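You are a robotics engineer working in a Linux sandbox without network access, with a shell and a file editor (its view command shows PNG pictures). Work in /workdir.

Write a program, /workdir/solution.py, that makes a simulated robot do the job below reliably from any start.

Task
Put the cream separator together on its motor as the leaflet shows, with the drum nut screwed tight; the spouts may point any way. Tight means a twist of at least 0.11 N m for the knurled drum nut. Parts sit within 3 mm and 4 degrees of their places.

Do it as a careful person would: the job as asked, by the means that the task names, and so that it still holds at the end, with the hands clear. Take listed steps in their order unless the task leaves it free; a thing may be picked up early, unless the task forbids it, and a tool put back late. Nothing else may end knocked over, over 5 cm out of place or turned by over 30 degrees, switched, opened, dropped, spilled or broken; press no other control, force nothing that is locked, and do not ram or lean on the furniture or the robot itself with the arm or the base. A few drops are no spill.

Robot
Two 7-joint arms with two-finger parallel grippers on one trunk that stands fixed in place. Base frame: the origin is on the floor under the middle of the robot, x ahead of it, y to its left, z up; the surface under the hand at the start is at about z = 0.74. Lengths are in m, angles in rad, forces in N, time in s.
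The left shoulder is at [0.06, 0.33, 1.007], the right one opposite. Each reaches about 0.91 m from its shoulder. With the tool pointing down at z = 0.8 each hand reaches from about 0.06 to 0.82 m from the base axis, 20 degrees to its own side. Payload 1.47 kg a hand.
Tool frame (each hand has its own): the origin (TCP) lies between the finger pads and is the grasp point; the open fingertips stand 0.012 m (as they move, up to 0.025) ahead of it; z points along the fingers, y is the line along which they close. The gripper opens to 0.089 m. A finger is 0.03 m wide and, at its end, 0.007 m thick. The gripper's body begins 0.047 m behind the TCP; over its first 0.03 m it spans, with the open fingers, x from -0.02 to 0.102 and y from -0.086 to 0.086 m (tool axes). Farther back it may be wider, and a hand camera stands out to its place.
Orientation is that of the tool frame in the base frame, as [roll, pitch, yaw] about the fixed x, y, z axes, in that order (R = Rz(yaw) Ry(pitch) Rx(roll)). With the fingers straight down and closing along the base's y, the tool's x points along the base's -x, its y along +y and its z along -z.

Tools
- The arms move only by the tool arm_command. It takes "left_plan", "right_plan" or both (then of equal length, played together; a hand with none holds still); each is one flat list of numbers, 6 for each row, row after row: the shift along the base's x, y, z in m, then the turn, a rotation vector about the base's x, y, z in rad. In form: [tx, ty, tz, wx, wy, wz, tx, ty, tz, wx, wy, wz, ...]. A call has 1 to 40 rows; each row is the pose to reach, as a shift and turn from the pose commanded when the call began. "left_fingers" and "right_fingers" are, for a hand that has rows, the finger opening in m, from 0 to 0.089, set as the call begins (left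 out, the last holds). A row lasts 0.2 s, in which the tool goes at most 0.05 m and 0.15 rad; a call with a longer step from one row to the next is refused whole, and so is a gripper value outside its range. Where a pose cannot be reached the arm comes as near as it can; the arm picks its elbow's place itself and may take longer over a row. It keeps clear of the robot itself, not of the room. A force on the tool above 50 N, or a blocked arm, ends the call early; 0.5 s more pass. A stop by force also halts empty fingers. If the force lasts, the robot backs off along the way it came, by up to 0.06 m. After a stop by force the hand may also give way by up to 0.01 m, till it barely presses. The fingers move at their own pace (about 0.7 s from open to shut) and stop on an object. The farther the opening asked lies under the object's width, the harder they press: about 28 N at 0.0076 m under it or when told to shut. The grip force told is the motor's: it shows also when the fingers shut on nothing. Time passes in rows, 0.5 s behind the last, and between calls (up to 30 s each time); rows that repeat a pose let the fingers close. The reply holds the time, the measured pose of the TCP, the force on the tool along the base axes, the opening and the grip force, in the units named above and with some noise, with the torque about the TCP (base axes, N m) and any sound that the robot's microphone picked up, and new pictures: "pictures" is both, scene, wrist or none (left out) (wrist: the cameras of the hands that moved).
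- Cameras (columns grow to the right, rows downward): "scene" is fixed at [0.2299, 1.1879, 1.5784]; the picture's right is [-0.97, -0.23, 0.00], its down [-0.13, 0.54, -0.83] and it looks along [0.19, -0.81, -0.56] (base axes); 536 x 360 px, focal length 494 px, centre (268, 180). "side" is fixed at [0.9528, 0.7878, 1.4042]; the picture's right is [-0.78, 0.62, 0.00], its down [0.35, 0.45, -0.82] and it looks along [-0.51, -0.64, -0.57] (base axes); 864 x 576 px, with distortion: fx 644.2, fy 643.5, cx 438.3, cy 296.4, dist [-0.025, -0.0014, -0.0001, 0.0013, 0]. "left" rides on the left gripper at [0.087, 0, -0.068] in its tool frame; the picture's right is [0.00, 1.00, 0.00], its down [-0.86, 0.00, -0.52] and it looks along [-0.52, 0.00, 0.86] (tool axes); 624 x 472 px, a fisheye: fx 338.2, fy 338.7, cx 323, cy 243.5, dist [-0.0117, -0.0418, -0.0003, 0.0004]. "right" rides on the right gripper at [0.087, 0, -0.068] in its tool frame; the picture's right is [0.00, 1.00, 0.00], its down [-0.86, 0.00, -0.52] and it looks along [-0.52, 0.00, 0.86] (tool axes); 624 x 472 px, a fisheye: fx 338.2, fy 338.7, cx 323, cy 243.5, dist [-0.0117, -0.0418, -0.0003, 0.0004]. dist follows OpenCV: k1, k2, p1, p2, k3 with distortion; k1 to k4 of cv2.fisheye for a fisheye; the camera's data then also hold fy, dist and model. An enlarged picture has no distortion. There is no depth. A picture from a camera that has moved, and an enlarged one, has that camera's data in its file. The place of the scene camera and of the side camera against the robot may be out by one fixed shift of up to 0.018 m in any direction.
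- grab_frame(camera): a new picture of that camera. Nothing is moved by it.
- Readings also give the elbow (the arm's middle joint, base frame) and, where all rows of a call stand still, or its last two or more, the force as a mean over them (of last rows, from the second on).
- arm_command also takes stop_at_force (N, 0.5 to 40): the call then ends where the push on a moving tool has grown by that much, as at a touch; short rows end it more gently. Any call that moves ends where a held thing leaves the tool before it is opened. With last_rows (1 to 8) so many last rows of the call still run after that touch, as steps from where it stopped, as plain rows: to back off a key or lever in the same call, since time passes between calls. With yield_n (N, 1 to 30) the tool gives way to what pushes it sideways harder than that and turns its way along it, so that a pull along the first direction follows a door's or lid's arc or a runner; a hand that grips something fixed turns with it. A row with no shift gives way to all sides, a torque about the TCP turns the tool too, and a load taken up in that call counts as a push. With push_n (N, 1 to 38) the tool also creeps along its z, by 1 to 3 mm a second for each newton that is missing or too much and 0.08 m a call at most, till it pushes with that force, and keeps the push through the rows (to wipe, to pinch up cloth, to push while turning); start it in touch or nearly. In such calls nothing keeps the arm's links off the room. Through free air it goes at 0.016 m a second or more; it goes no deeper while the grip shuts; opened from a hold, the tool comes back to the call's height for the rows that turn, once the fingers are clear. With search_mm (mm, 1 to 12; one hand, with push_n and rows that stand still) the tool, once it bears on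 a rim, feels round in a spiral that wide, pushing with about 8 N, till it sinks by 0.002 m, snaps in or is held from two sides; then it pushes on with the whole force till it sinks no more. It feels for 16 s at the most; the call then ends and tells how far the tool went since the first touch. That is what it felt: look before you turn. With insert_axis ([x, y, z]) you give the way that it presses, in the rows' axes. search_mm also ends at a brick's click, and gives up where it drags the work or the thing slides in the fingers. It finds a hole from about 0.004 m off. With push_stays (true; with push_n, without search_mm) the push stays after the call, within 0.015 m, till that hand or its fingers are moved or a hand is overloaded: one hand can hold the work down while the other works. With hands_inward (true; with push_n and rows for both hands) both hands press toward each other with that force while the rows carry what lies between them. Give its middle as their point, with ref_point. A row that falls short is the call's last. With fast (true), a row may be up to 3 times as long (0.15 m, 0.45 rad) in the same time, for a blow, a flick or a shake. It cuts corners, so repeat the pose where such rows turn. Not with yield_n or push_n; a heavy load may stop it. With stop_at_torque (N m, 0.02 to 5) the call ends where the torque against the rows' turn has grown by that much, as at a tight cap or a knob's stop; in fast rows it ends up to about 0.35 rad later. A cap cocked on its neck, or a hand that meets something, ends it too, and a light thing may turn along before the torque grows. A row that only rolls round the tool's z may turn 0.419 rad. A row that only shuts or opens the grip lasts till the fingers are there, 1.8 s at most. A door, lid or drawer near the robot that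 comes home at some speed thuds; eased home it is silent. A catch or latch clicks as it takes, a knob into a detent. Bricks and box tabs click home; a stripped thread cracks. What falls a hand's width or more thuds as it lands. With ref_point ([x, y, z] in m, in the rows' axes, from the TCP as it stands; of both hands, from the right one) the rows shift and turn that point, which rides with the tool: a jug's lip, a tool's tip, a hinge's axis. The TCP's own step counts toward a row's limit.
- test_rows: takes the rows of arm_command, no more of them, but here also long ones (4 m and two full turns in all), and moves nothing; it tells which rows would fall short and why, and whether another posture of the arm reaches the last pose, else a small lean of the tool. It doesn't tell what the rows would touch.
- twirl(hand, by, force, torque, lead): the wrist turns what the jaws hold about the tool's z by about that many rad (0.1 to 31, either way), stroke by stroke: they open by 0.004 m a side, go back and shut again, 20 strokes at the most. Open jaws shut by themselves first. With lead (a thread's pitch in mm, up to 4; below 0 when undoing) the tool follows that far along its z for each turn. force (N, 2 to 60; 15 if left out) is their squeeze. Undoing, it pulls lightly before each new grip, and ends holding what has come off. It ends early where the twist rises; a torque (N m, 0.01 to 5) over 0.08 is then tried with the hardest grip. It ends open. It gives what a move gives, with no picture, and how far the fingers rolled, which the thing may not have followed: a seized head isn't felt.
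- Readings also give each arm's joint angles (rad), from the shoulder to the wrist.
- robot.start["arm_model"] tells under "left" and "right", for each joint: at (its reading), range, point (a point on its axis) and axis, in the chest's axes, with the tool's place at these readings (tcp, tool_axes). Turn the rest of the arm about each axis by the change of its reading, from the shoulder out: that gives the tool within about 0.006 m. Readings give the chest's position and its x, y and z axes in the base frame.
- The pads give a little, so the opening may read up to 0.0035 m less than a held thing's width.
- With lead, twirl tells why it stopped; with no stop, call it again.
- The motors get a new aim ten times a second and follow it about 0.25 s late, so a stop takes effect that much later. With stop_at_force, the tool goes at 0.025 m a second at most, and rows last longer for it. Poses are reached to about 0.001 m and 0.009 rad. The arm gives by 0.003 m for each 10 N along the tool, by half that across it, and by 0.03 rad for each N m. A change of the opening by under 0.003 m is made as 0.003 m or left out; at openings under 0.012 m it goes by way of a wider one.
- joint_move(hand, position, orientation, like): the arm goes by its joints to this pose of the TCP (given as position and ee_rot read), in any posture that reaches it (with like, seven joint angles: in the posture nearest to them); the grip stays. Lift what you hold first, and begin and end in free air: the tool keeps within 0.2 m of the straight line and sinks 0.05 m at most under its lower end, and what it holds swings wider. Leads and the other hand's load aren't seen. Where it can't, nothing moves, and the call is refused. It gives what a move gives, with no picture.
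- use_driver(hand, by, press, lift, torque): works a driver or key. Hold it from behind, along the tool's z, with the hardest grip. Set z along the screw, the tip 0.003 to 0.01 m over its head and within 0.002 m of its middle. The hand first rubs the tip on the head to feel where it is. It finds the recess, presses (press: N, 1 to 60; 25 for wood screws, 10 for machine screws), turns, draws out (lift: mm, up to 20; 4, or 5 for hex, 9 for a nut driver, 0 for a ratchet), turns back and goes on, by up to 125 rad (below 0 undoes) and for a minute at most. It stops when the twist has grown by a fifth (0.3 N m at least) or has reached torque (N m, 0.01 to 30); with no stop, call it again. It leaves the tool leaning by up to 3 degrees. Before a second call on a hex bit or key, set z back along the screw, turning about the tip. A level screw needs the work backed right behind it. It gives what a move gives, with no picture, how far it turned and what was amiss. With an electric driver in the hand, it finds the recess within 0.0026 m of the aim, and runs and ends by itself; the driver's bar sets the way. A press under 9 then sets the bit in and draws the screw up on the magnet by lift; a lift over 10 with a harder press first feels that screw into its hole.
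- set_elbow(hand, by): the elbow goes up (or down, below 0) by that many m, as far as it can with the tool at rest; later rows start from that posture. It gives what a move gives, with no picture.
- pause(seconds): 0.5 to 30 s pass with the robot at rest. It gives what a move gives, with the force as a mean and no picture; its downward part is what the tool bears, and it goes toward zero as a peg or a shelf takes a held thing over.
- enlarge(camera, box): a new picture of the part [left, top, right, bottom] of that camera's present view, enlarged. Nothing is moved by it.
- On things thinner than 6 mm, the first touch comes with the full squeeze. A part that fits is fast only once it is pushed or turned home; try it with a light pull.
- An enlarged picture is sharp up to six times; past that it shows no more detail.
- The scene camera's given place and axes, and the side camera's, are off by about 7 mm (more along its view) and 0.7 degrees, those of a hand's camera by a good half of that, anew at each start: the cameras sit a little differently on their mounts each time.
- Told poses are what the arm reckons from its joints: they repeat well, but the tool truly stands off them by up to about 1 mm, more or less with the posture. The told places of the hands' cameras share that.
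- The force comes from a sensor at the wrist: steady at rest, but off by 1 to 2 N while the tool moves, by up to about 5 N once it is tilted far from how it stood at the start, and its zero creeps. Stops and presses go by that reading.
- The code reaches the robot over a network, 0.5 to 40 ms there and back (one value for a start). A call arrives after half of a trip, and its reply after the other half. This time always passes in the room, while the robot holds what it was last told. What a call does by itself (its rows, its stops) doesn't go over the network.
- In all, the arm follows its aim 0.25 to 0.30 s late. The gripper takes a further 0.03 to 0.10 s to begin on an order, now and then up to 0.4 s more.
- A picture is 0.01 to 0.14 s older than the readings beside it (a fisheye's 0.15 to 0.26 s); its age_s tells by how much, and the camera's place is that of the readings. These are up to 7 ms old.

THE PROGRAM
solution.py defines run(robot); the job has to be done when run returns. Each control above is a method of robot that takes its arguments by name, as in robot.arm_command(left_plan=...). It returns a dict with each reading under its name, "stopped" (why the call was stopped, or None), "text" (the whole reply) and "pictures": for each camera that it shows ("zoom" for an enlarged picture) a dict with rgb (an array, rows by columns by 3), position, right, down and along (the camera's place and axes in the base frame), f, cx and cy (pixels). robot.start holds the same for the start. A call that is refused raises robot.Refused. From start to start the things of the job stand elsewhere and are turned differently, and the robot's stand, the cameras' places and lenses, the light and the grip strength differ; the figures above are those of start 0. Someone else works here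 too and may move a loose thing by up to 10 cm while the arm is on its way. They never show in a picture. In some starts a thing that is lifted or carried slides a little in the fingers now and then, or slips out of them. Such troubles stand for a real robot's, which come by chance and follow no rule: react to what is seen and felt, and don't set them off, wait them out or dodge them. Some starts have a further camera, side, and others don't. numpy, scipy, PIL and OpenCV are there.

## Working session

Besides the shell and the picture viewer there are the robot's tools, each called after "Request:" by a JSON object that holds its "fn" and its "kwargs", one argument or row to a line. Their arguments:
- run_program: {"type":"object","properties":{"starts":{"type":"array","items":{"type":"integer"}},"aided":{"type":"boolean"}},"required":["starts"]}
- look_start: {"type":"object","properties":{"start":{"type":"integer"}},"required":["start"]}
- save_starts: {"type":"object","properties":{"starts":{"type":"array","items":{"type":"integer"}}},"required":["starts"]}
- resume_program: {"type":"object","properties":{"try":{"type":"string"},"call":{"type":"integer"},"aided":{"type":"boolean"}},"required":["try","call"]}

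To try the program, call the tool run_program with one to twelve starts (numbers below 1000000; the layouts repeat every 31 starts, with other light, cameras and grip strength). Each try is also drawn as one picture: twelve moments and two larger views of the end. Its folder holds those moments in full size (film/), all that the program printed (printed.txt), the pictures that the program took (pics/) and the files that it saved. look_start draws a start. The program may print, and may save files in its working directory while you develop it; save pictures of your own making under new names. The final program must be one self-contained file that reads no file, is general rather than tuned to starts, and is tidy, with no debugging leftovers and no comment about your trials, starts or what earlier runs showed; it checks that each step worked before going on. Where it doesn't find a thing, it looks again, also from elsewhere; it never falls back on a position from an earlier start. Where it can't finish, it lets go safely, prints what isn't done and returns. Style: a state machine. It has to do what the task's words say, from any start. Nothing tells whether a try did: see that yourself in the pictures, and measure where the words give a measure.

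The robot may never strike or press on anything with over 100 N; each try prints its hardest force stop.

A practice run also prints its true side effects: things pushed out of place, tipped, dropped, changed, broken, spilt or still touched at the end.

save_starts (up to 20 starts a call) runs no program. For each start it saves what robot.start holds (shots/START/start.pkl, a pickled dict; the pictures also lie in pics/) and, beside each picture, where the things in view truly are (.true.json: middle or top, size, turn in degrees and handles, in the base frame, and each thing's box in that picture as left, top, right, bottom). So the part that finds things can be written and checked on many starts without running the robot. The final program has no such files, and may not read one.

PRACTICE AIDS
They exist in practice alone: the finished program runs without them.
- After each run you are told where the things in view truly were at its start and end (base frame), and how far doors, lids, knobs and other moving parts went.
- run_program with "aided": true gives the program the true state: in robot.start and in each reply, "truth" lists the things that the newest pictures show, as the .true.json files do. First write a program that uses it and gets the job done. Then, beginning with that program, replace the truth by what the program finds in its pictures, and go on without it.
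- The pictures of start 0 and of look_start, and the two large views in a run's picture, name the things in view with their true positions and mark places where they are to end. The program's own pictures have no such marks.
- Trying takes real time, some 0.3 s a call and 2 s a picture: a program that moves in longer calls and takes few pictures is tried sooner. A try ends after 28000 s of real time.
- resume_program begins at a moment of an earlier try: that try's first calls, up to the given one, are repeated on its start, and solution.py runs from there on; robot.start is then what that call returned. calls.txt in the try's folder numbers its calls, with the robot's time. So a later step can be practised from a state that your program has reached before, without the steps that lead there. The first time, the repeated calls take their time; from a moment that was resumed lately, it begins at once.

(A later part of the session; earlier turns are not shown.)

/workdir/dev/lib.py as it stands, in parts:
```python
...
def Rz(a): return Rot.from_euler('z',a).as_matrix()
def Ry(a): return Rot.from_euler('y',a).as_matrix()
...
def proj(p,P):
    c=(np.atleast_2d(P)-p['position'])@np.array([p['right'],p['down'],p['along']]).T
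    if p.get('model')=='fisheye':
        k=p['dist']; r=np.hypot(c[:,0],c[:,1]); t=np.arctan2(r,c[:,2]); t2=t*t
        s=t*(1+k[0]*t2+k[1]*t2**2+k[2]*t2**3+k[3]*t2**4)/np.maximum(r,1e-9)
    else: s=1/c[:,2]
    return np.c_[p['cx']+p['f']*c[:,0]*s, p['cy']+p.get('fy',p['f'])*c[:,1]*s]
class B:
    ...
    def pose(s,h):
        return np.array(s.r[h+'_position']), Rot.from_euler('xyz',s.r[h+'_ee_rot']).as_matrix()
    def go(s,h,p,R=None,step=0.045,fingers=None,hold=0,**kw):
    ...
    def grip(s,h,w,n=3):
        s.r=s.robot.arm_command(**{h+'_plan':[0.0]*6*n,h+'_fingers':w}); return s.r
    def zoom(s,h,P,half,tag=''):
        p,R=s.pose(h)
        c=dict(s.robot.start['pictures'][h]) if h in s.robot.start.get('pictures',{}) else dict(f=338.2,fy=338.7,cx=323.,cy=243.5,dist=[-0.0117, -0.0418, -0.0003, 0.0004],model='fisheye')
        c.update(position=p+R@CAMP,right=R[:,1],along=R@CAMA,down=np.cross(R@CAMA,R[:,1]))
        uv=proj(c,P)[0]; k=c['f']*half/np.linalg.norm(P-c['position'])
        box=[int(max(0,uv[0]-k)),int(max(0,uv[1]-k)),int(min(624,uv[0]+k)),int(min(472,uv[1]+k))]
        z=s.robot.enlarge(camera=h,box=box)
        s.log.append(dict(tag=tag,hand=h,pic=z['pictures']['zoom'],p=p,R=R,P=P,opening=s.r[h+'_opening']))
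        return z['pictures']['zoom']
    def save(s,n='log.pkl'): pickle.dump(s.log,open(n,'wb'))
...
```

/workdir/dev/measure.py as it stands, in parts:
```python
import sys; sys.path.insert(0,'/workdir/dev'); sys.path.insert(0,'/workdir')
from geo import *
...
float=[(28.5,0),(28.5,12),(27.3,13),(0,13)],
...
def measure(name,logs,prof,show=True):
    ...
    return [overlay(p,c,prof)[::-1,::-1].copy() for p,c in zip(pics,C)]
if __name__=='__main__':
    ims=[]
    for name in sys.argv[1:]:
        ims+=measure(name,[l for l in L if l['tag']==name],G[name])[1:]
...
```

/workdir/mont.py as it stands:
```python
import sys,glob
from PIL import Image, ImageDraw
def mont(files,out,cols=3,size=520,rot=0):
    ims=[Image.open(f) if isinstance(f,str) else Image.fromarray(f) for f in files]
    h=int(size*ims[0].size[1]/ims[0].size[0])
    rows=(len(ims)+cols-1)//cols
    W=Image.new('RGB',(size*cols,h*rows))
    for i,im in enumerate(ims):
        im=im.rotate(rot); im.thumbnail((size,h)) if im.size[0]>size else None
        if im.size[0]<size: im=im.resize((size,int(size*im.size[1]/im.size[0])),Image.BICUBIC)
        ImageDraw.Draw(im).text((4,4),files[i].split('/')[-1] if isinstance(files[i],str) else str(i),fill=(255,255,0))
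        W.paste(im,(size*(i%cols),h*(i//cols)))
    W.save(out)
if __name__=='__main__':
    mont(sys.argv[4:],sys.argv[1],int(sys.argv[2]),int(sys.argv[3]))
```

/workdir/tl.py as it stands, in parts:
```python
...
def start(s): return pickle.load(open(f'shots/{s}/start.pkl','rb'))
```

View /workdir/pics/o.png

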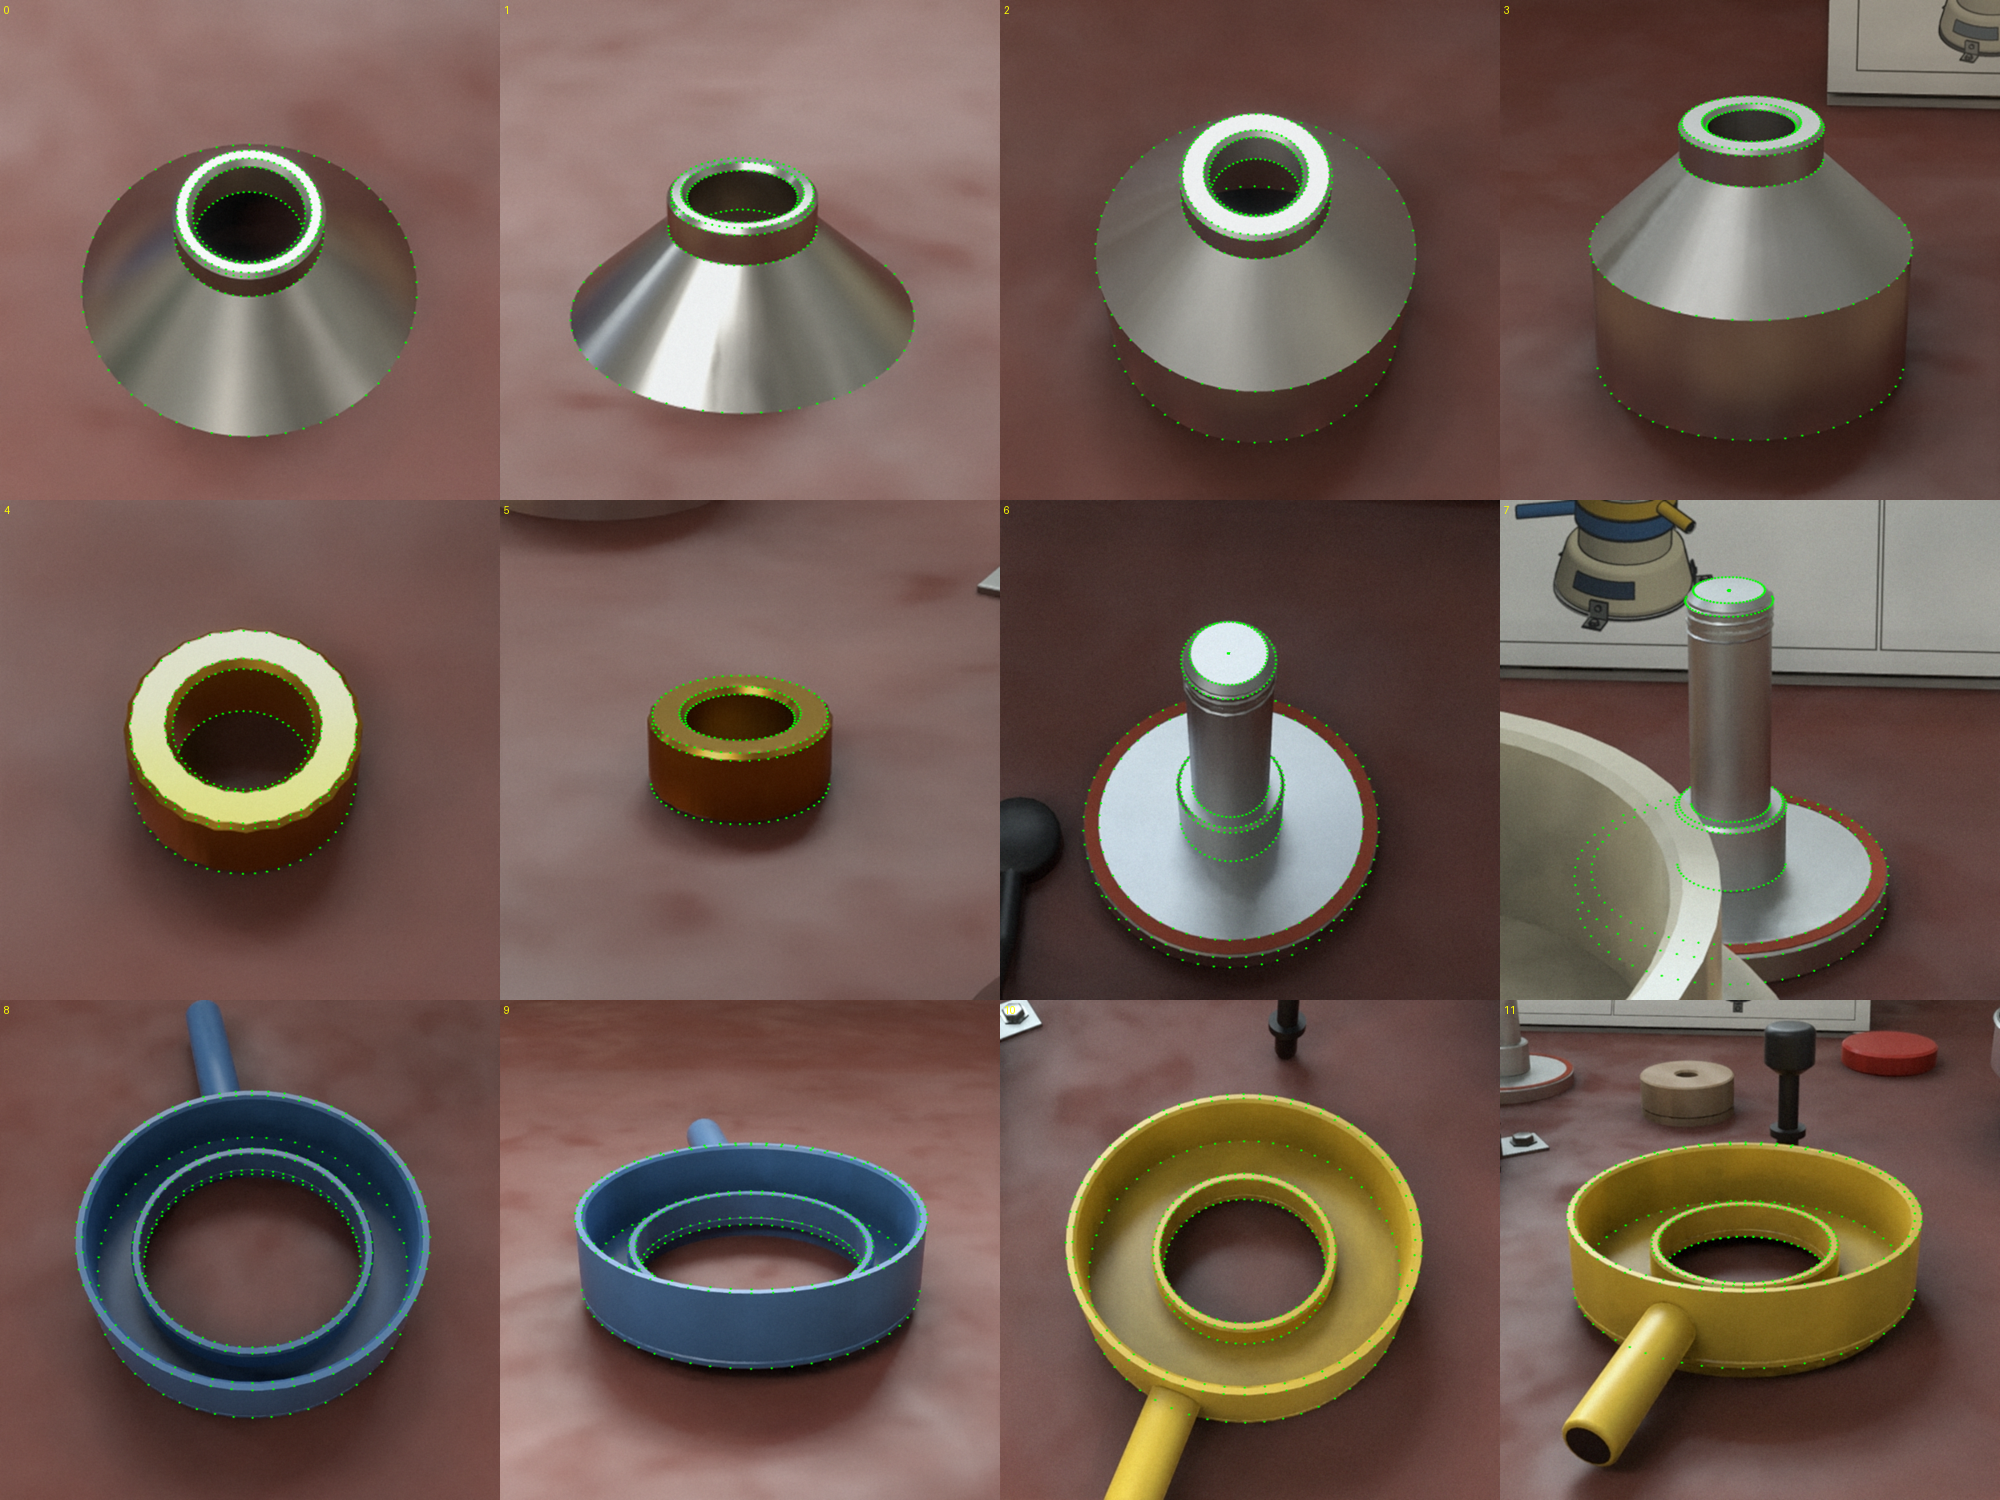

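```bash
cd /workdir; sed -i 's/    for name in sys.argv\[1:\]:/    for l in L:\n        if l["tag"]=="motor": l["P"]=np.array([0.574,0.013,0.8])\n    for name in sys.argv[1:]:/' dev/measure.py; time python3 dev/measure.py chamber float hopper plug motor block
```

```text
chamber [(56.9, 6.0), (58.0, 8.0), (36.0, 9.4), (36.1, 33.0), (32.2, 32.5), (33.6, 8.6), (2.7, 10.3)]
    [[-7.8, 5.1, 8.4], [-8.0, 3.8, 8.3], [-8.0, 5.7, 8.1]]
float [(28.1, 0.6), (28.5, 12.0), (27.0, 13.5), (0.0, 13.0)]
    [[-3.0, -1.2, 3.5], [-3.4, 1.2, 3.3], [-4.7, 3.5, 1.6]]
hopper [(74.8, 35.5), (75.0, 58.0), (73.6, 57.7), (73.7, 36.6), (40.0, 9.6), (10.9, 10.1), (10.1, 25.5), (6.9, 25.9), (7.9, 20.4), (8.2, 7.8)]
    [[-2.2, 1.1, 5.5], [-3.3, 3.2, 5.9], [-3.9, 2.5, 4.4]]
plug [(4.4, -1.0), (4.5, 14.0), (8.0, 14.0), (8.1, 17.6), (4.5, 17.5), (4.5, 46.0), (10.9, 47.0), (11.0, 61.0), (8.6, 63.4), (0.0, 64.0)]
    [[-0.8, 1.9, 3.1], [-2.7, 1.7, 3.8], [-0.8, 1.0, 2.0]]
motor [(82.9, 6.0), (73.5, 55.8), (56.1, 69.3), (56.0, 103.0), (55.7, 103.8), (49.6, 101.9), (50.6, 63.0), (13.1, 68.4), (13.1, 68.4), (3.7, 59.7), (3.3, 94.8), (3.8, 96.7), (0.0, 95.0)]
    [[11.4, 9.0, -19.2], [14.7, 10.0, -19.1], [24.8, 13.3, -16.0]]
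block [(24.0, -0.2), (24.0, 19.0), (23.2, 19.9), (6.7, 19.9), (5.7, 18.8), (5.6, 5.1)]
    [[-2.3, 1.1, 5.3], [-2.2, 1.0, 5.0], [-4.1, 2.6, 2.6]]
real	0m13.001s
user	0m21.182s
sys	0m1.142s
```

View /workdir/pics/o.png

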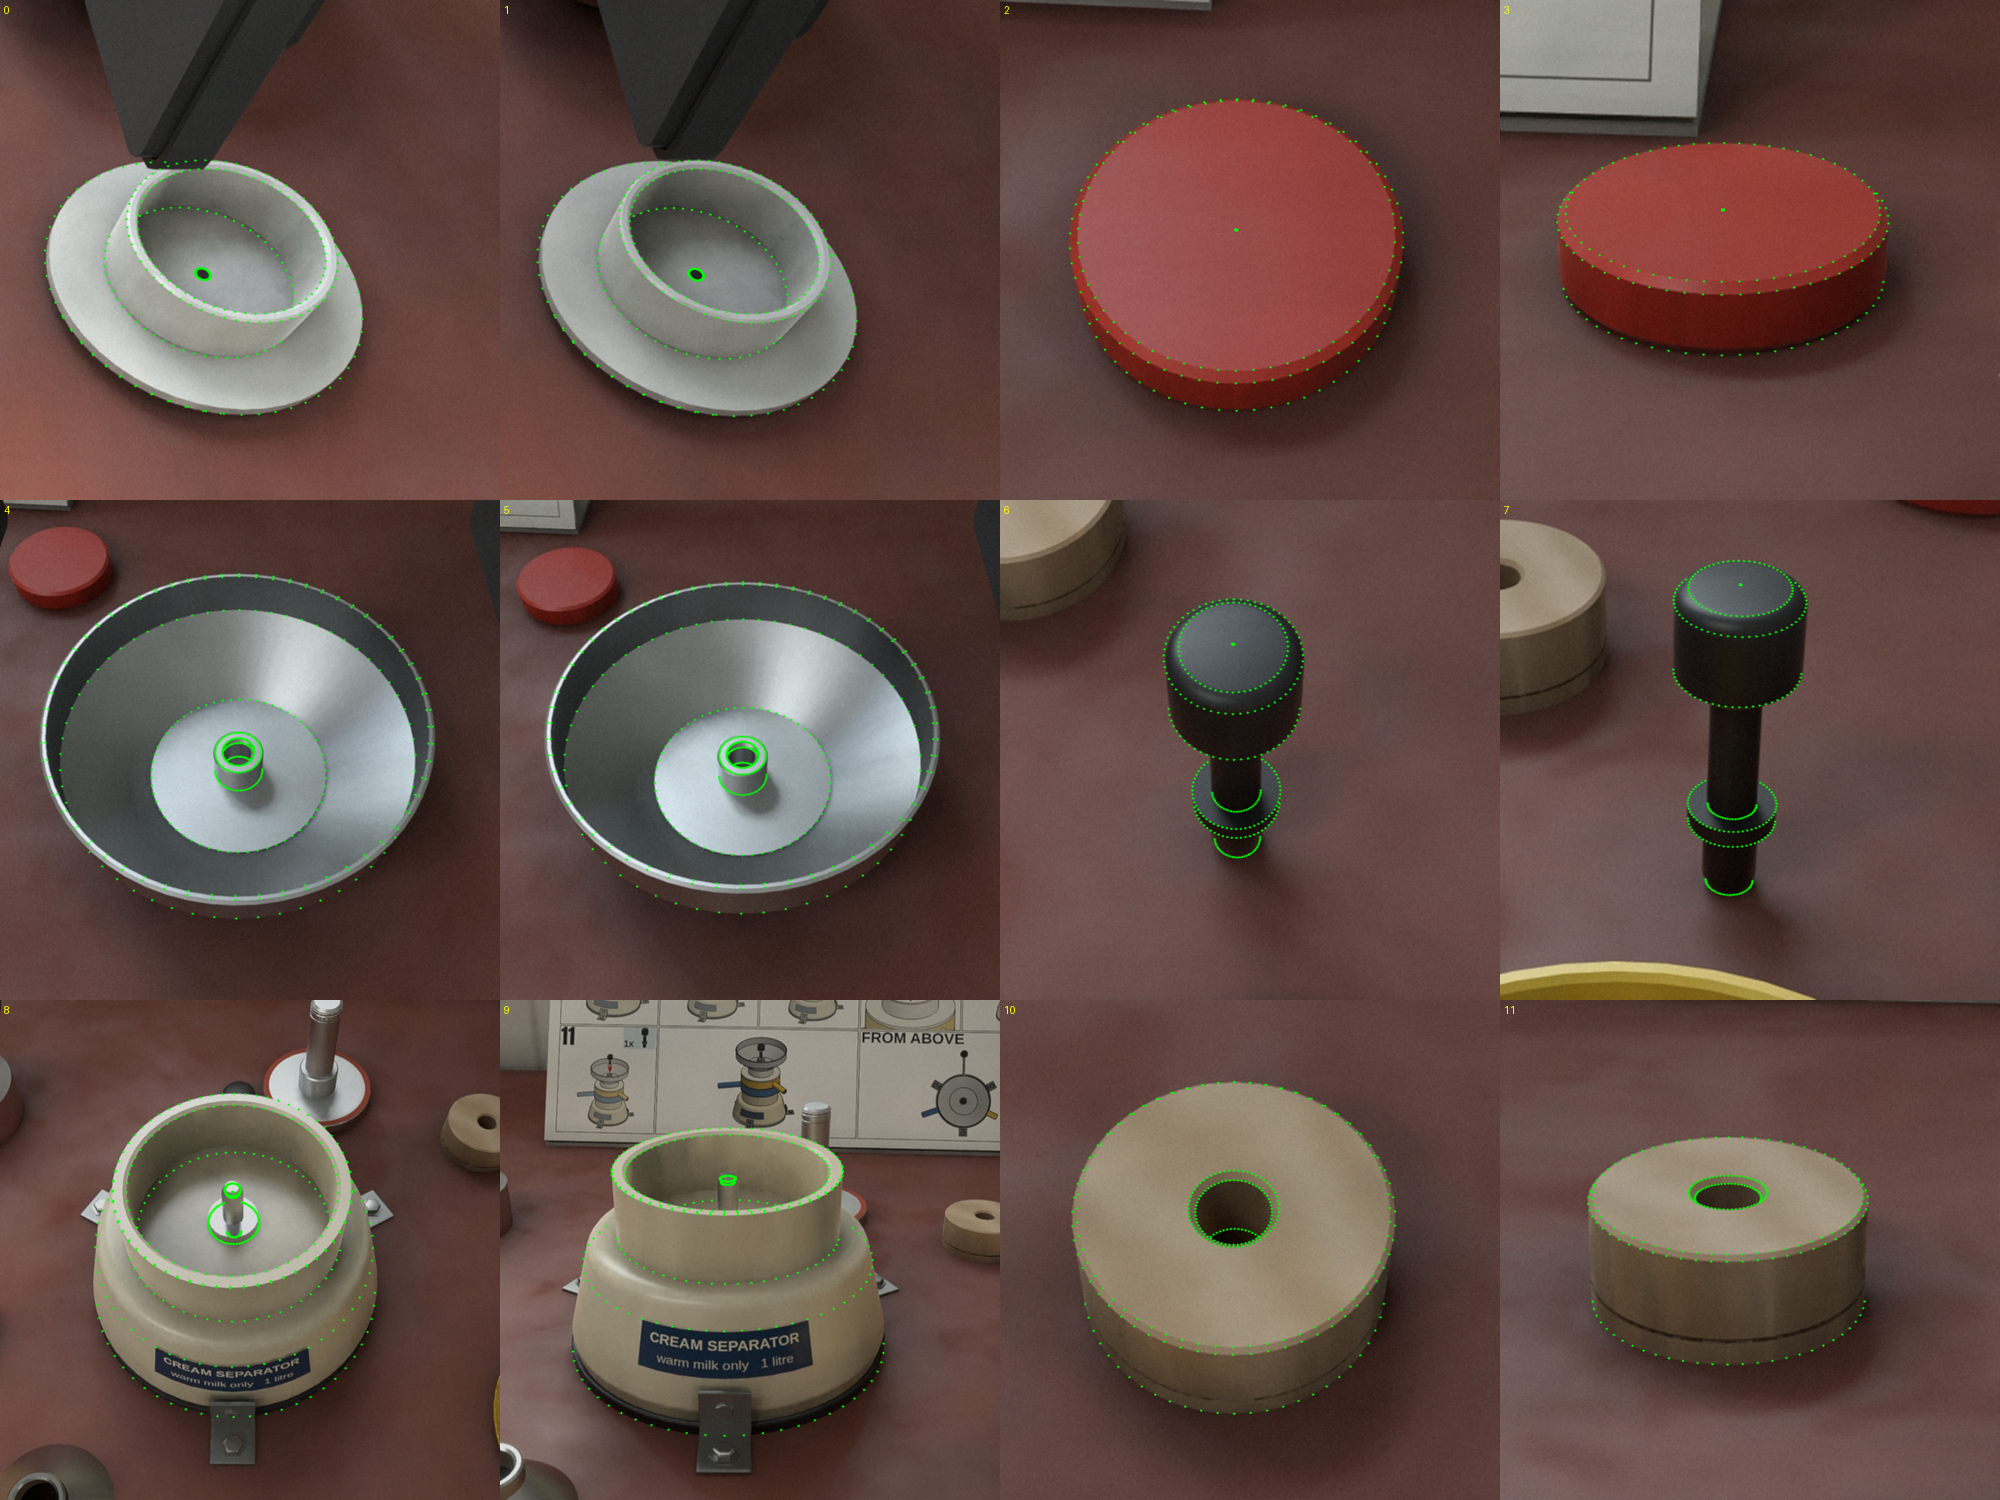

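```bash
cd /workdir; cat > dev/ortho.py <<'E'
import sys; sys.path.insert(0,'/workdir/dev'); sys.path.insert(0,'/workdir')
from lib import *; from tl import *; from mont import mont
def ortho(p,z=0.74,res=0.0035):
    X,Y=np.meshgrid(np.arange(1.2,0.1,-res),np.arange(0.9,-0.9,-res),indexing='ij')
    u=proj(p,np.c_[X.ravel(),Y.ravel(),np.full(X.size,z)]).reshape(*X.shape,2).astype(np.float32)
    return cv2.remap(p['rgb'],u[...,0],u[...,1],cv2.INTER_LINEAR),X,Y
if __name__=='__main__':
  ims=[]
  for s in map(int,sys.argv[1:]):
    st=start(s); a,X,Y=ortho(st['pictures']['left']); b,_,_=ortho(st['pictures']['right'])
    m=(st['left_position'][1]+st['right_position'][1])/2
    im=np.where((Y>m)[...,None],a,b).copy()
    for y in (-0.7,-0.6,-0.5,0,0.6,0.7): c=int((0.9-y)/0.0035); im[::4,c]=(0,255,0); cv2.putText(im,str(y),(c-10,305),0,0.3,(255,255,0))
    for x in (0.3,0.5,0.8,0.9): c=int((1.2-x)/0.0035); im[c,::4]=(0,255,0); cv2.putText(im,str(x),(0,c),0,0.3,(255,255,0))
    cv2.putText(im,str(s),(20,30),0,0.7,(0,255,255)); ims.append(im)
  mont(ims,'/workdir/pics/o.png',3,515)
E
python3 dev/ortho.py 0 1 3 14 22 23 24 27 17
```

```text
(no output)
```

View /workdir/pics/o.png

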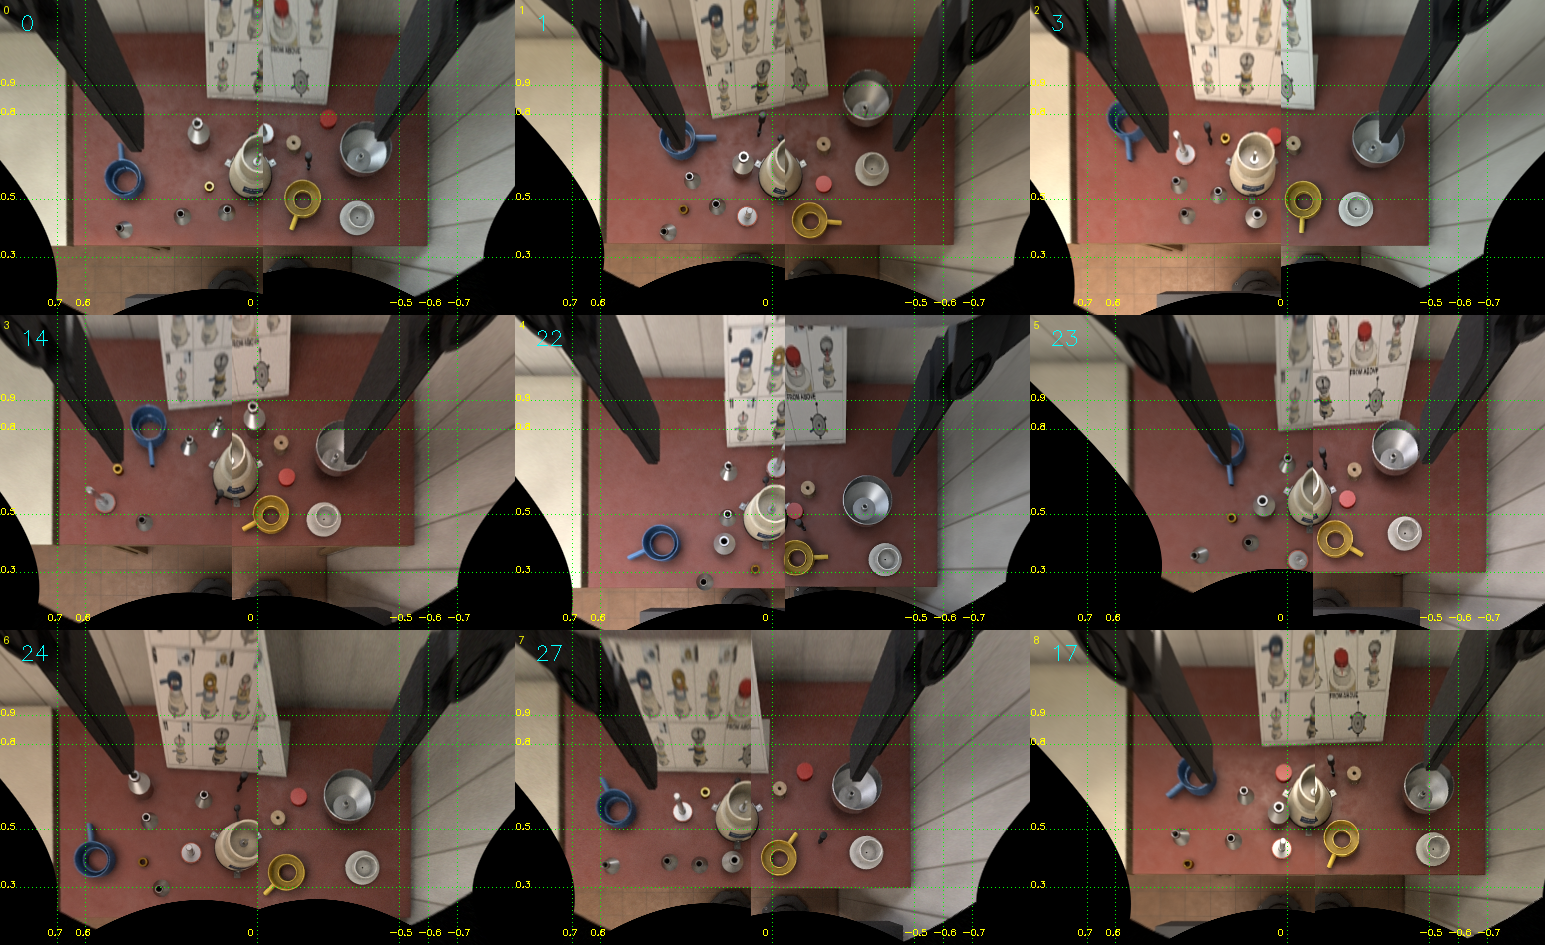

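```bash
cd /workdir
cat > dev/e2.py <<'E'
def RT(phi,lean=0): return Rz(phi)@Ry(-lean)@np.diag([1.,-1,-1])
def goto(b,h,p,phi,lean=0,fingers=None):
    p0,R0=b.pose(h); f0,l0=b.st[h]; p=np.array(p,float)
    n=int(max(1,np.ceil(np.linalg.norm(p-p0)/0.04),np.ceil(np.hypot(phi-f0,lean-l0)/0.13)))
    rows=[]; 
    for i in range(1,n+1):
        t=i/n; rows.append((p0+(p-p0)*t,RT(f0+(phi-f0)*t,l0+(lean-l0)*t)))
    for k in range(0,n,20):
        pa,Ra=b.pose(h)
        kw={h+'_plan':[float(x) for q,R in rows[k:k+20] for x in np.r_[q-pa,Rot.from_matrix(R@Ra.T).as_rotvec()]]}
        if fingers is not None: kw[h+'_fingers']=fingers
        b.r=b.robot.arm_command(**kw)
        if b.r['stopped']: print('STOP',b.r['stopped'])
    b.st[h]=(phi,lean); q,R=b.pose(h)
    print(h,p.round(3),round(phi,2),round(lean,2),'err',((q-p)*1000).round(1),Rot.from_matrix(R@RT(phi,lean).T).as_rotvec().round(3),b.r[h+'_joint angles'],b.r[h+'_elbow'])
def run(robot):
    b=B(robot); b.st={'left':(-np.pi,0),'right':(np.pi,0)}
    M=np.array([0.585,0.02,0.82])
    goto(b,'left',[0.4,0.45,1.1],-np.pi/2)
    goto(b,'right',[0.42,-0.25,1.1],np.pi/2)
    for h in ('right','left'):
        b.r=robot.set_elbow(hand=h,by=0.1); print(b.r['text'][:60],b.r[h+'_joint angles'],b.r[h+'_elbow'])
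    for h,sg in (('right',1),('left',-1)):
        for phi,z,lean,off in ((2.2,0.93,0,0),(0.6,0.93,0,0),(-1.0,0.93,0,0),(-1.0,1.03,0,0.03),(0.6,1.0,0.3,0.03),(2.2,1.03,0,0.03),(2.2,0.95,-0.3,0),(0.6,0.9,0,0)):
            phi*=sg; 
            goto(b,h,[M[0]-off,M[1],z],phi,lean); b.zoom(h,M,0.075,'motor')
        goto(b,h,[0.5,-0.1*sg,1.0],0)
        if h=='right':
            for n,c in (('chamber',[0.441,-0.344,0.757]),('hopper',[0.639,-0.35,0.769])):
                for phi in (1.5,0,-1.5):
                    goto(b,h,[c[0],c[1],0.9],phi); b.zoom(h,np.array(c),0.085,n)
        goto(b,h,[0.35,-0.33*sg,1.15],0)
    # hand's shape
    cam=robot.start['pictures']['side']; P=np.array([0.55,0.35,1.0])
    for w,roll in ((0.089,0),(0.025,0),(0.025,1)):
        v=P+[0,0,0.1]-cam['position']; v/=np.linalg.norm(v)
        zt=np.array([0,0,-1.])-v*(-v[2]); zt/=np.linalg.norm(zt); xt=v if roll==0 else np.cross(zt,v)*-1
        xt=-xt if roll==0 else xt
        R=np.c_[xt,np.cross(zt,xt),zt]
        b.go('left',P,R,fingers=w,hold=3); p,R=b.pose('left'); print(b.r['left_joint angles'])
        for c,half in ((p-R[:,2]*0.13,0.19),(p-R[:,2]*0.03,0.09)):
            uv=proj(cam,c)[0]; k=cam['f']*half/np.linalg.norm(c-cam['position'])
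            z=robot.enlarge(camera='side',box=[int(max(0,uv[0]-k)),int(max(0,uv[1]-k)),int(uv[0]+k),int(uv[1]+k)])
            b.log.append(dict(tag='hand',pic=z['pictures']['zoom'],p=p,R=R,opening=b.r['left_opening']))
    b.go('left',[0.6,0.32,0.9],RT(0)); b.st['left']=(0,0)
    for w in (0.089,0.075,0.06,0.045,0.03,0.015,0.0):
        goto(b,'left',[0.6,0.32,0.772],0,fingers=w); b.grip('left',w)
        b.go('left',[0.6,0.32,0.745],step=0.001,stop_at_force=3)
        print('TOUCH',w,b.r['left_opening'],b.r['left_position'],b.r['left_force'])
        goto(b,'left',[0.6,0.32,0.78],0)
    goto(b,'left',[0.6,0.32,0.9],0)
    b.save()
E
cat dev/lib.py dev/e2.py > solution.py
```

```text
(no output)
```

Request:
{"fn": "run_program", "kwargs": {
  "starts": [0]
}}

```text
start 0: the program ran to its end; ended at 143 s after 92 calls; force stops 0; side effects: none; picture: runs/005_start0/film.png
truly, at the start (base frame, m): drum base middle [0.727, -0.027, 0.778], turned -53.0 degrees; drum cone middle [0.448, 0.264, 0.752], turned -35.0 degrees; drum cone middle [0.461, 0.111, 0.752], turned 16.0 degrees; drum cone middle [0.401, 0.467, 0.752], turned 80.0 degrees; drum hood middle [0.706, 0.204, 0.768], turned 34.0 degrees; skim milk spout middle [0.594, 0.455, 0.756], turned 10.0 degrees; cream spout middle [0.475, -0.152, 0.756], turned 159.0 degrees; float chamber middle [0.441, -0.344, 0.757], turned -83.0 degrees; float middle [0.775, -0.245, 0.746], turned -176.0 degrees; milk hopper middle [0.639, -0.35, 0.769], turned -85.0 degrees; hopper plug middle [0.609, -0.179, 0.772], turned -76.0 degrees; knurled drum nut middle [0.544, 0.17, 0.746], turned 122.0 degrees; round block middle [0.685, -0.13, 0.75], turned -90.0 degrees
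truly, at the end (base frame, m): drum base middle [0.727, -0.027, 0.778], turned -53.0 degrees; drum cone middle [0.448, 0.264, 0.752], turned -35.0 degrees; drum cone middle [0.461, 0.111, 0.752], turned 16.0 degrees; drum cone middle [0.401, 0.467, 0.752], turned 80.0 degrees; drum hood middle [0.706, 0.204, 0.768], turned 34.0 degrees; skim milk spout middle [0.594, 0.455, 0.756], turned 10.0 degrees; cream spout middle [0.475, -0.152, 0.756], turned 159.0 degrees; float chamber middle [0.441, -0.344, 0.757], turned -83.0 degrees; float middle [0.775, -0.245, 0.746], turned -176.0 degrees; milk hopper middle [0.639, -0.35, 0.769], turned -85.0 degrees; hopper plug middle [0.609, -0.179, 0.772], turned -76.0 degrees; knurled drum nut middle [0.544, 0.17, 0.746], turned 122.0 degrees
ch as was asked; the commanded pose now lies on the row's line, as far along as the tool got
TOUCH 0.06 0.0596 [0.6003, 0.3209, 0.7616] [-0.1, 0.4, 0.2]
left [0.6  0.32 0.78] 0 0 err [-0.4 -0.7 -0.3] [-0.002 -0.002 -0.002] [0.574, 0.588, -0.602, 1.936, 0.475, 0.761, -0.304] [0.2428, 0.2469, 1.2271]
left [0.6   0.32  0.772] 0 0 err [0.6 0.  0.2] [ 0.007 -0.    -0.002] [0.571, 0.607, -0.593, 1.93, 0.48, 0.749, -0.302] [0.247, 0.2448, 1.2228]
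STOP stopped in row 11 (left hand): the force on the tool changed by as much as was asked; the commanded pose now lies on the row's line, as far along as the tool got
TOUCH 0.045 0.0444 [0.6007, 0.3203, 0.7642] [-0.1, 0.1, 0.3]
left [0.6  0.32 0.78] 0 0 err [-0.5  0.   0.3] [-0.002 -0.002 -0.003] [0.569, 0.585, -0.597, 1.936, 0.469, 0.761, -0.302] [0.2431, 0.2481, 1.2271]
left [0.6   0.32  0.772] 0 0 err [ 0.  -0.2 -0.4] [-0.004 -0.002  0.005] [0.56, 0.602, -0.585, 1.934, 0.483, 0.745, -0.3] [0.247, 0.2469, 1.224]
STOP stopped in row 8 (left hand): the force on the tool changed by as much as was asked; the commanded pose now lies on the row's line, as far along as the tool got
TOUCH 0.03 0.0296 [0.6002, 0.3195, 0.7654] [0.2, 0.4, 0.1]
left [0.6  0.32 0.78] 0 0 err [0.  0.6 0.1] [ 0.004  0.005 -0.003] [0.567, 0.588, -0.595, 1.929, 0.459, 0.768, -0.291] [0.243, 0.2481, 1.2271]
left [0.6   0.32  0.772] 0 0 err [-0.2 -0.2 -0.1] [-0.005  0.004  0.007] [0.553, 0.602, -0.578, 1.932, 0.48, 0.75, -0.298] [0.2471, 0.2479, 1.2241]
STOP stopped in row 8 (left hand): the force on the tool changed by as much as was asked; the commanded pose now lies on the row's line, as far along as the tool got
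TOUCH 0.015 0.0144 [0.5999, 0.3195, 0.7657] [0.1, 0.3, 0.1]
left [0.6  0.32 0.78] 0 0 err [0.2 0.1 0.2] [ 0.005 -0.005 -0.003] [0.565, 0.583, -0.59, 1.937, 0.457, 0.75, -0.29] [0.242, 0.2488, 1.2282]
left [0.6   0.32  0.772] 0 0 err [-0.4  0.4 -0.7] [-0.005  0.002 -0.003] [0.546, 0.599, -0.572, 1.934, 0.475, 0.745, -0.305] [0.247, 0.2488, 1.224]
STOP stopped in row 9 (left hand): the force on the tool changed by as much as was asked; the commanded pose now lies on the row's line, as far along as the tool got
TOUCH 0.0 0.0 [0.5996, 0.32, 0.7646] [0.0, 0.5, 0.1]
left [0.6  0.32 0.78] 0 0 err [ 0.3  0.3 -0.2] [0.004 0.003 0.007] [0.559, 0.586, -0.585, 1.93, 0.452, 0.763, -0.279] [0.244, 0.2491, 1.227]
left [0.6  0.32 0.9 ] 0 0 err [ 0.1 -0.5  0.4] [-0.002 -0.005 -0.003] [0.623, 0.365, -0.675, 1.861, 0.271, 1.004, -0.171] [0.1951, 0.273, 1.2659]
```

```bash
cd /workdir; grep -v "^left \[0.6  *0.32" runs/005_start0/printed.txt | grep -v "^STOP stopped in row .*force on the tool" | cut -c1-200
cat > dev/handpics.py <<'E'
import sys; sys.path.insert(0,'/workdir/dev'); sys.path.insert(0,'/workdir')
from lib import *; from mont import mont
L=[l for l in pickle.load(open('/workdir/runs/005_start0/log.pkl','rb')) if l['tag']=='hand']
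ims=[]
for i,l in enumerate(L):
    ax=1 if i<4 else 0; big=i%2==0; res=0.00065 if big else 0.0003
    U,Z=np.meshgrid((np.arange(620)-310)*res,0.04-np.arange(620)[::-1]*res)
    T=np.zeros(U.shape+(3,)); T[...,ax]=U; T[...,2]=Z
    u=proj(l['pic'],T.reshape(-1,3)@l['R'].T+l['p']).reshape(620,620,2).astype(np.float32)
    im=cv2.remap(l['pic']['rgb'],u[...,0],u[...,1],cv2.INTER_LINEAR); im=(255*(im/255.)**0.7).astype(np.uint8)
    st=0.05 if big else 0.02
    for k in range(-8,9):
        c=int(310+k*st/res)
        if 0<=c<620: im[::6,c]=(255,0,0); cv2.putText(im,'%d'%round(k*st*1000),(c,20),0,0.4,(0,0,255))
        c=int(619-(0.04-k*st)/res)
        if 0<=c<620: im[c,::6]=(255,0,0); cv2.putText(im,'%d'%round(k*st*1000),(0,c),0,0.4,(0,0,255))
    ims.append(im)
mont([ims[i] for i in (0,2,4,1,3,5)],'/workdir/pics/o.png',3,620)
E
python3 dev/handpics.py
```

```text
left [0.4  0.45 1.1 ] -1.57 0 err [-0.3  0.1  0.2] [-0.003 -0.004 -0.   ] [0.361, -0.476, -0.529, 2.04, -0.23, 1.518, -1.677] [-0.0191, 0.388, 1.2879]
right [ 0.42 -0.25  1.1 ] 1.57 0 err [0.  0.2 0. ] [ 0.002 -0.002 -0.002] [1.004, -0.466, -0.597, 2.016, -0.253, 1.52, -1.098] [0.035, -0.4241, 1.2881]
time: 7.5
left_position: [0.3996, 0.4503, 1.1001]
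left_ee_ro [0.834, -0.422, -0.478, 2.019, -0.188, 1.503, -1.164] [0.0261, -0.404, 1.293]
time: 8.5
left_position: [0.3997, 0.4502, 1.1]
left_ee_rot:  [0.19, -0.438, -0.405, 2.044, -0.171, 1.504, -1.738] [-0.015, 0.3661, 1.2929]
right [0.585 0.02  0.93 ] 2.2 0 err [0.4 0.  0.9] [-0.002 -0.002  0.003] [0.827, 0.614, -0.342, 1.325, 0.202, 1.236, -1.726] [0.2151, -0.1881, 1.218]
right [0.585 0.02  0.93 ] 0.6 0 err [0.1 0.1 0.5] [ 0.003  0.002 -0.003] [1.016, 0.677, -0.637, 1.316, 0.403, 1.276, -0.227] [0.2012, -0.162, 1.2091]
right [0.585 0.02  0.93 ] -1.0 0 err [-0.3  0.  -1.4] [-0.002  0.003 -0.   ] [1.166, 0.787, -0.913, 1.297, 0.611, 1.347, 1.271] [0.189, -0.1351, 1.191]
right [0.555 0.02  1.03 ] -1.0 0 err [-1.  -1.1  0.7] [-0.001 -0.002 -0.004] [1.213, 0.639, -0.953, 1.213, 0.508, 1.525, 1.346] [0.1701, -0.159, 1.2239]
right [0.555 0.02  1.   ] 0.6 0.3 err [ 0.2  0.5 -0.7] [ 0.002 -0.001  0.004] [1.318, 0.305, -0.791, 1.758, 0.29, 0.878, -0.173] [0.1269, -0.22, 1.2751]
right [0.555 0.02  1.03 ] 2.2 0 err [ 0.2  0.4 -0.3] [-0.002 -0.004  0.   ] [0.942, 0.515, -0.482, 1.22, 0.229, 1.459, -1.71] [0.188, -0.1949, 1.239]
right [0.585 0.02  0.95 ] 2.2 -0.3 err [ 0.2 -0.9  0.1] [-0.001 -0.002 -0.001] [1.077, 0.653, -0.571, 1.307, 0.033, 1.255, -1.6] [0.186, -0.1557, 1.2129]
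right [0.585 0.02  0.9  ] 0.6 0 err [0.  0.  0.1] [ 0.001 -0.004 -0.001] [1.077, 0.726, -0.71, 1.37, 0.478, 1.216, -0.272] [0.197, -0.1491, 1.2]
right [ 0.5 -0.1  1. ] 0 0 err [-0.4  0.9  0.4] [ 0.006  0.004 -0.   ] [1.545, 0.154, -1.129, 1.859, 0.154, 1.22, 0.368] [0.1088, -0.2639, 1.2928]
right [ 0.441 -0.344  0.9  ] 1.5 0 err [-0.5  2.2 -0.6] [ 0.002 -0.004  0.008] [1.307, -0.693, -1.23, 2.421, -0.733, 1.115, -0.965] [0.063, -0.5101, 1.2441]
right [ 0.441 -0.344  0.9  ] 0 0 err [ 1.  -2.4  0.4] [ 0.001 -0.002 -0.003] [1.038, -0.405, -1.038, 2.445, -0.429, 0.956, 0.3] [0.053, -0.4309, 1.287]
right [ 0.441 -0.344  0.9  ] -1.5 0 err [ 0.2 -0.2  0.1] [ 0.002 -0.003 -0.006] [0.768, -0.293, -0.784, 2.461, -0.26, 0.906, 1.674] [0.0509, -0.3912, 1.2981]
right [ 0.639 -0.35   0.9  ] 1.5 0 err [-0.4  0.5  0.1] [0.003 0.    0.005] [0.442, 0.489, -0.576, 1.667, 0.3, 1.075, -1.731] [0.2319, -0.281, 1.245]
right [ 0.639 -0.35   0.9  ] 0 0 err [ 0.6 -0.6 -0.4] [-0.002 -0.004 -0.004] [0.649, 0.586, -0.857, 1.656, 0.482, 1.121, -0.337] [0.2361, -0.2461, 1.2319]
right [ 0.639 -0.35   0.9  ] -1.5 0 err [ 0.1 -0.2  0.1] [-0.002 -0.004 -0.004] [0.806, 0.733, -1.114, 1.639, 0.695, 1.215, 1.045] [0.2419, -0.2089, 1.209]
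right [ 0.35 -0.33  1.15] 0 0 err [-0.6 -0.7 -0.2] [-0.002 -0.     0.009] [2.285, 0.721, -2.651, 2.023, 0.321, 1.766, -0.419] [-0.025, -0.1939, 1.2582]
left [0.585 0.02  0.93 ] -2.2 0 err [ 1.   0.5 -0.4] [0.003 0.007 0.001] [0.543, 0.515, -0.016, 1.449, 0.009, 1.185, -1.674] [0.223, 0.2329, 1.2359]
left [0.585 0.02  0.93 ] -0.6 0 err [-0.2 -0.3 -0.2] [ 0.001 -0.001  0.001] [0.747, 0.52, -0.279, 1.463, 0.148, 1.18, -0.152] [0.2091, 0.212, 1.2359]
left [0.585 0.02  0.93 ] 1.0 0 err [0.  0.7 0.5] [0.002 0.004 0.002] [0.941, 0.571, -0.55, 1.447, 0.304, 1.215, 1.356] [0.1981, 0.188, 1.2291]
left [0.555 0.02  1.03 ] 1.0 0 err [-0.5 -0.4 -1.1] [-0.    -0.004 -0.   ] [0.984, 0.426, -0.564, 1.368, 0.225, 1.408, 1.424] [0.1729, 0.2109, 1.2559]
left [0.555 0.02  1.   ] -0.6 0.3 err [-0.1  0.1  0.7] [ 0.004 -0.003 -0.004] [0.88, 0.159, -0.344, 1.857, 0.089, 0.836, -0.106] [0.1339, 0.268, 1.2878]
left [0.555 0.02  1.03 ] -2.2 0 err [ 0.6 -0.1 -1. ] [-0.001  0.002  0.003] [0.707, 0.387, -0.194, 1.363, 0.075, 1.398, -1.684] [0.1869, 0.2351, 1.2591]
left [0.585 0.02  0.95 ] -2.2 -0.3 err [-0.3  0.2  1.1] [ 0.003  0.    -0.003] [0.857, 0.503, -0.286, 1.457, -0.18, 1.199, -1.531] [0.1918, 0.2002, 1.2401]
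left [0.585 0.02  0.9  ] -0.6 0 err [ 0.  -0.3  0.3] [ 0.001 -0.001  0.003] [0.885, 0.574, -0.459, 1.506, 0.269, 1.124, -0.223] [0.204, 0.1909, 1.227]
left [0.5 0.1 1. ] 0 0 err [-1.   0.1 -0.2] [-0.002 -0.     0.002] [1.065, 0.08, -0.604, 1.868, 0.049, 1.208, 0.447] [0.1179, 0.2859, 1.2961]
left [0.35 0.33 1.15] 0 0 err [ 1.5 -0.9 -0.1] [0.002 0.    0.   ] [0.902, -0.73, -0.513, 2.018, -0.342, 1.773, 0.433] [-0.0201, 0.4721, 1.2558]
[0.698, -0.176, -0.579, 2.21, -0.623, 0.881, 1.293]
[0.698, -0.171, -0.572, 2.204, -0.628, 0.892, 1.302]
[0.843, -0.188, -0.709, 2.201, -0.656, 0.906, -0.25]
TOUCH 0.089 0.0884 [0.6005, 0.3197, 0.7528] [0.1, 0.2, 0.2]
TOUCH 0.075 0.0744 [0.6004, 0.3198, 0.758] [-0.3, 0.0, 0.4]
TOUCH 0.06 0.0596 [0.6003, 0.3209, 0.7616] [-0.1, 0.4, 0.2]
TOUCH 0.045 0.0444 [0.6007, 0.3203, 0.7642] [-0.1, 0.1, 0.3]
TOUCH 0.03 0.0296 [0.6002, 0.3195, 0.7654] [0.2, 0.4, 0.1]
TOUCH 0.015 0.0144 [0.5999, 0.3195, 0.7657] [0.1, 0.3, 0.1]
TOUCH 0.0 0.0 [0.5996, 0.32, 0.7646] [0.0, 0.5, 0.1]
```

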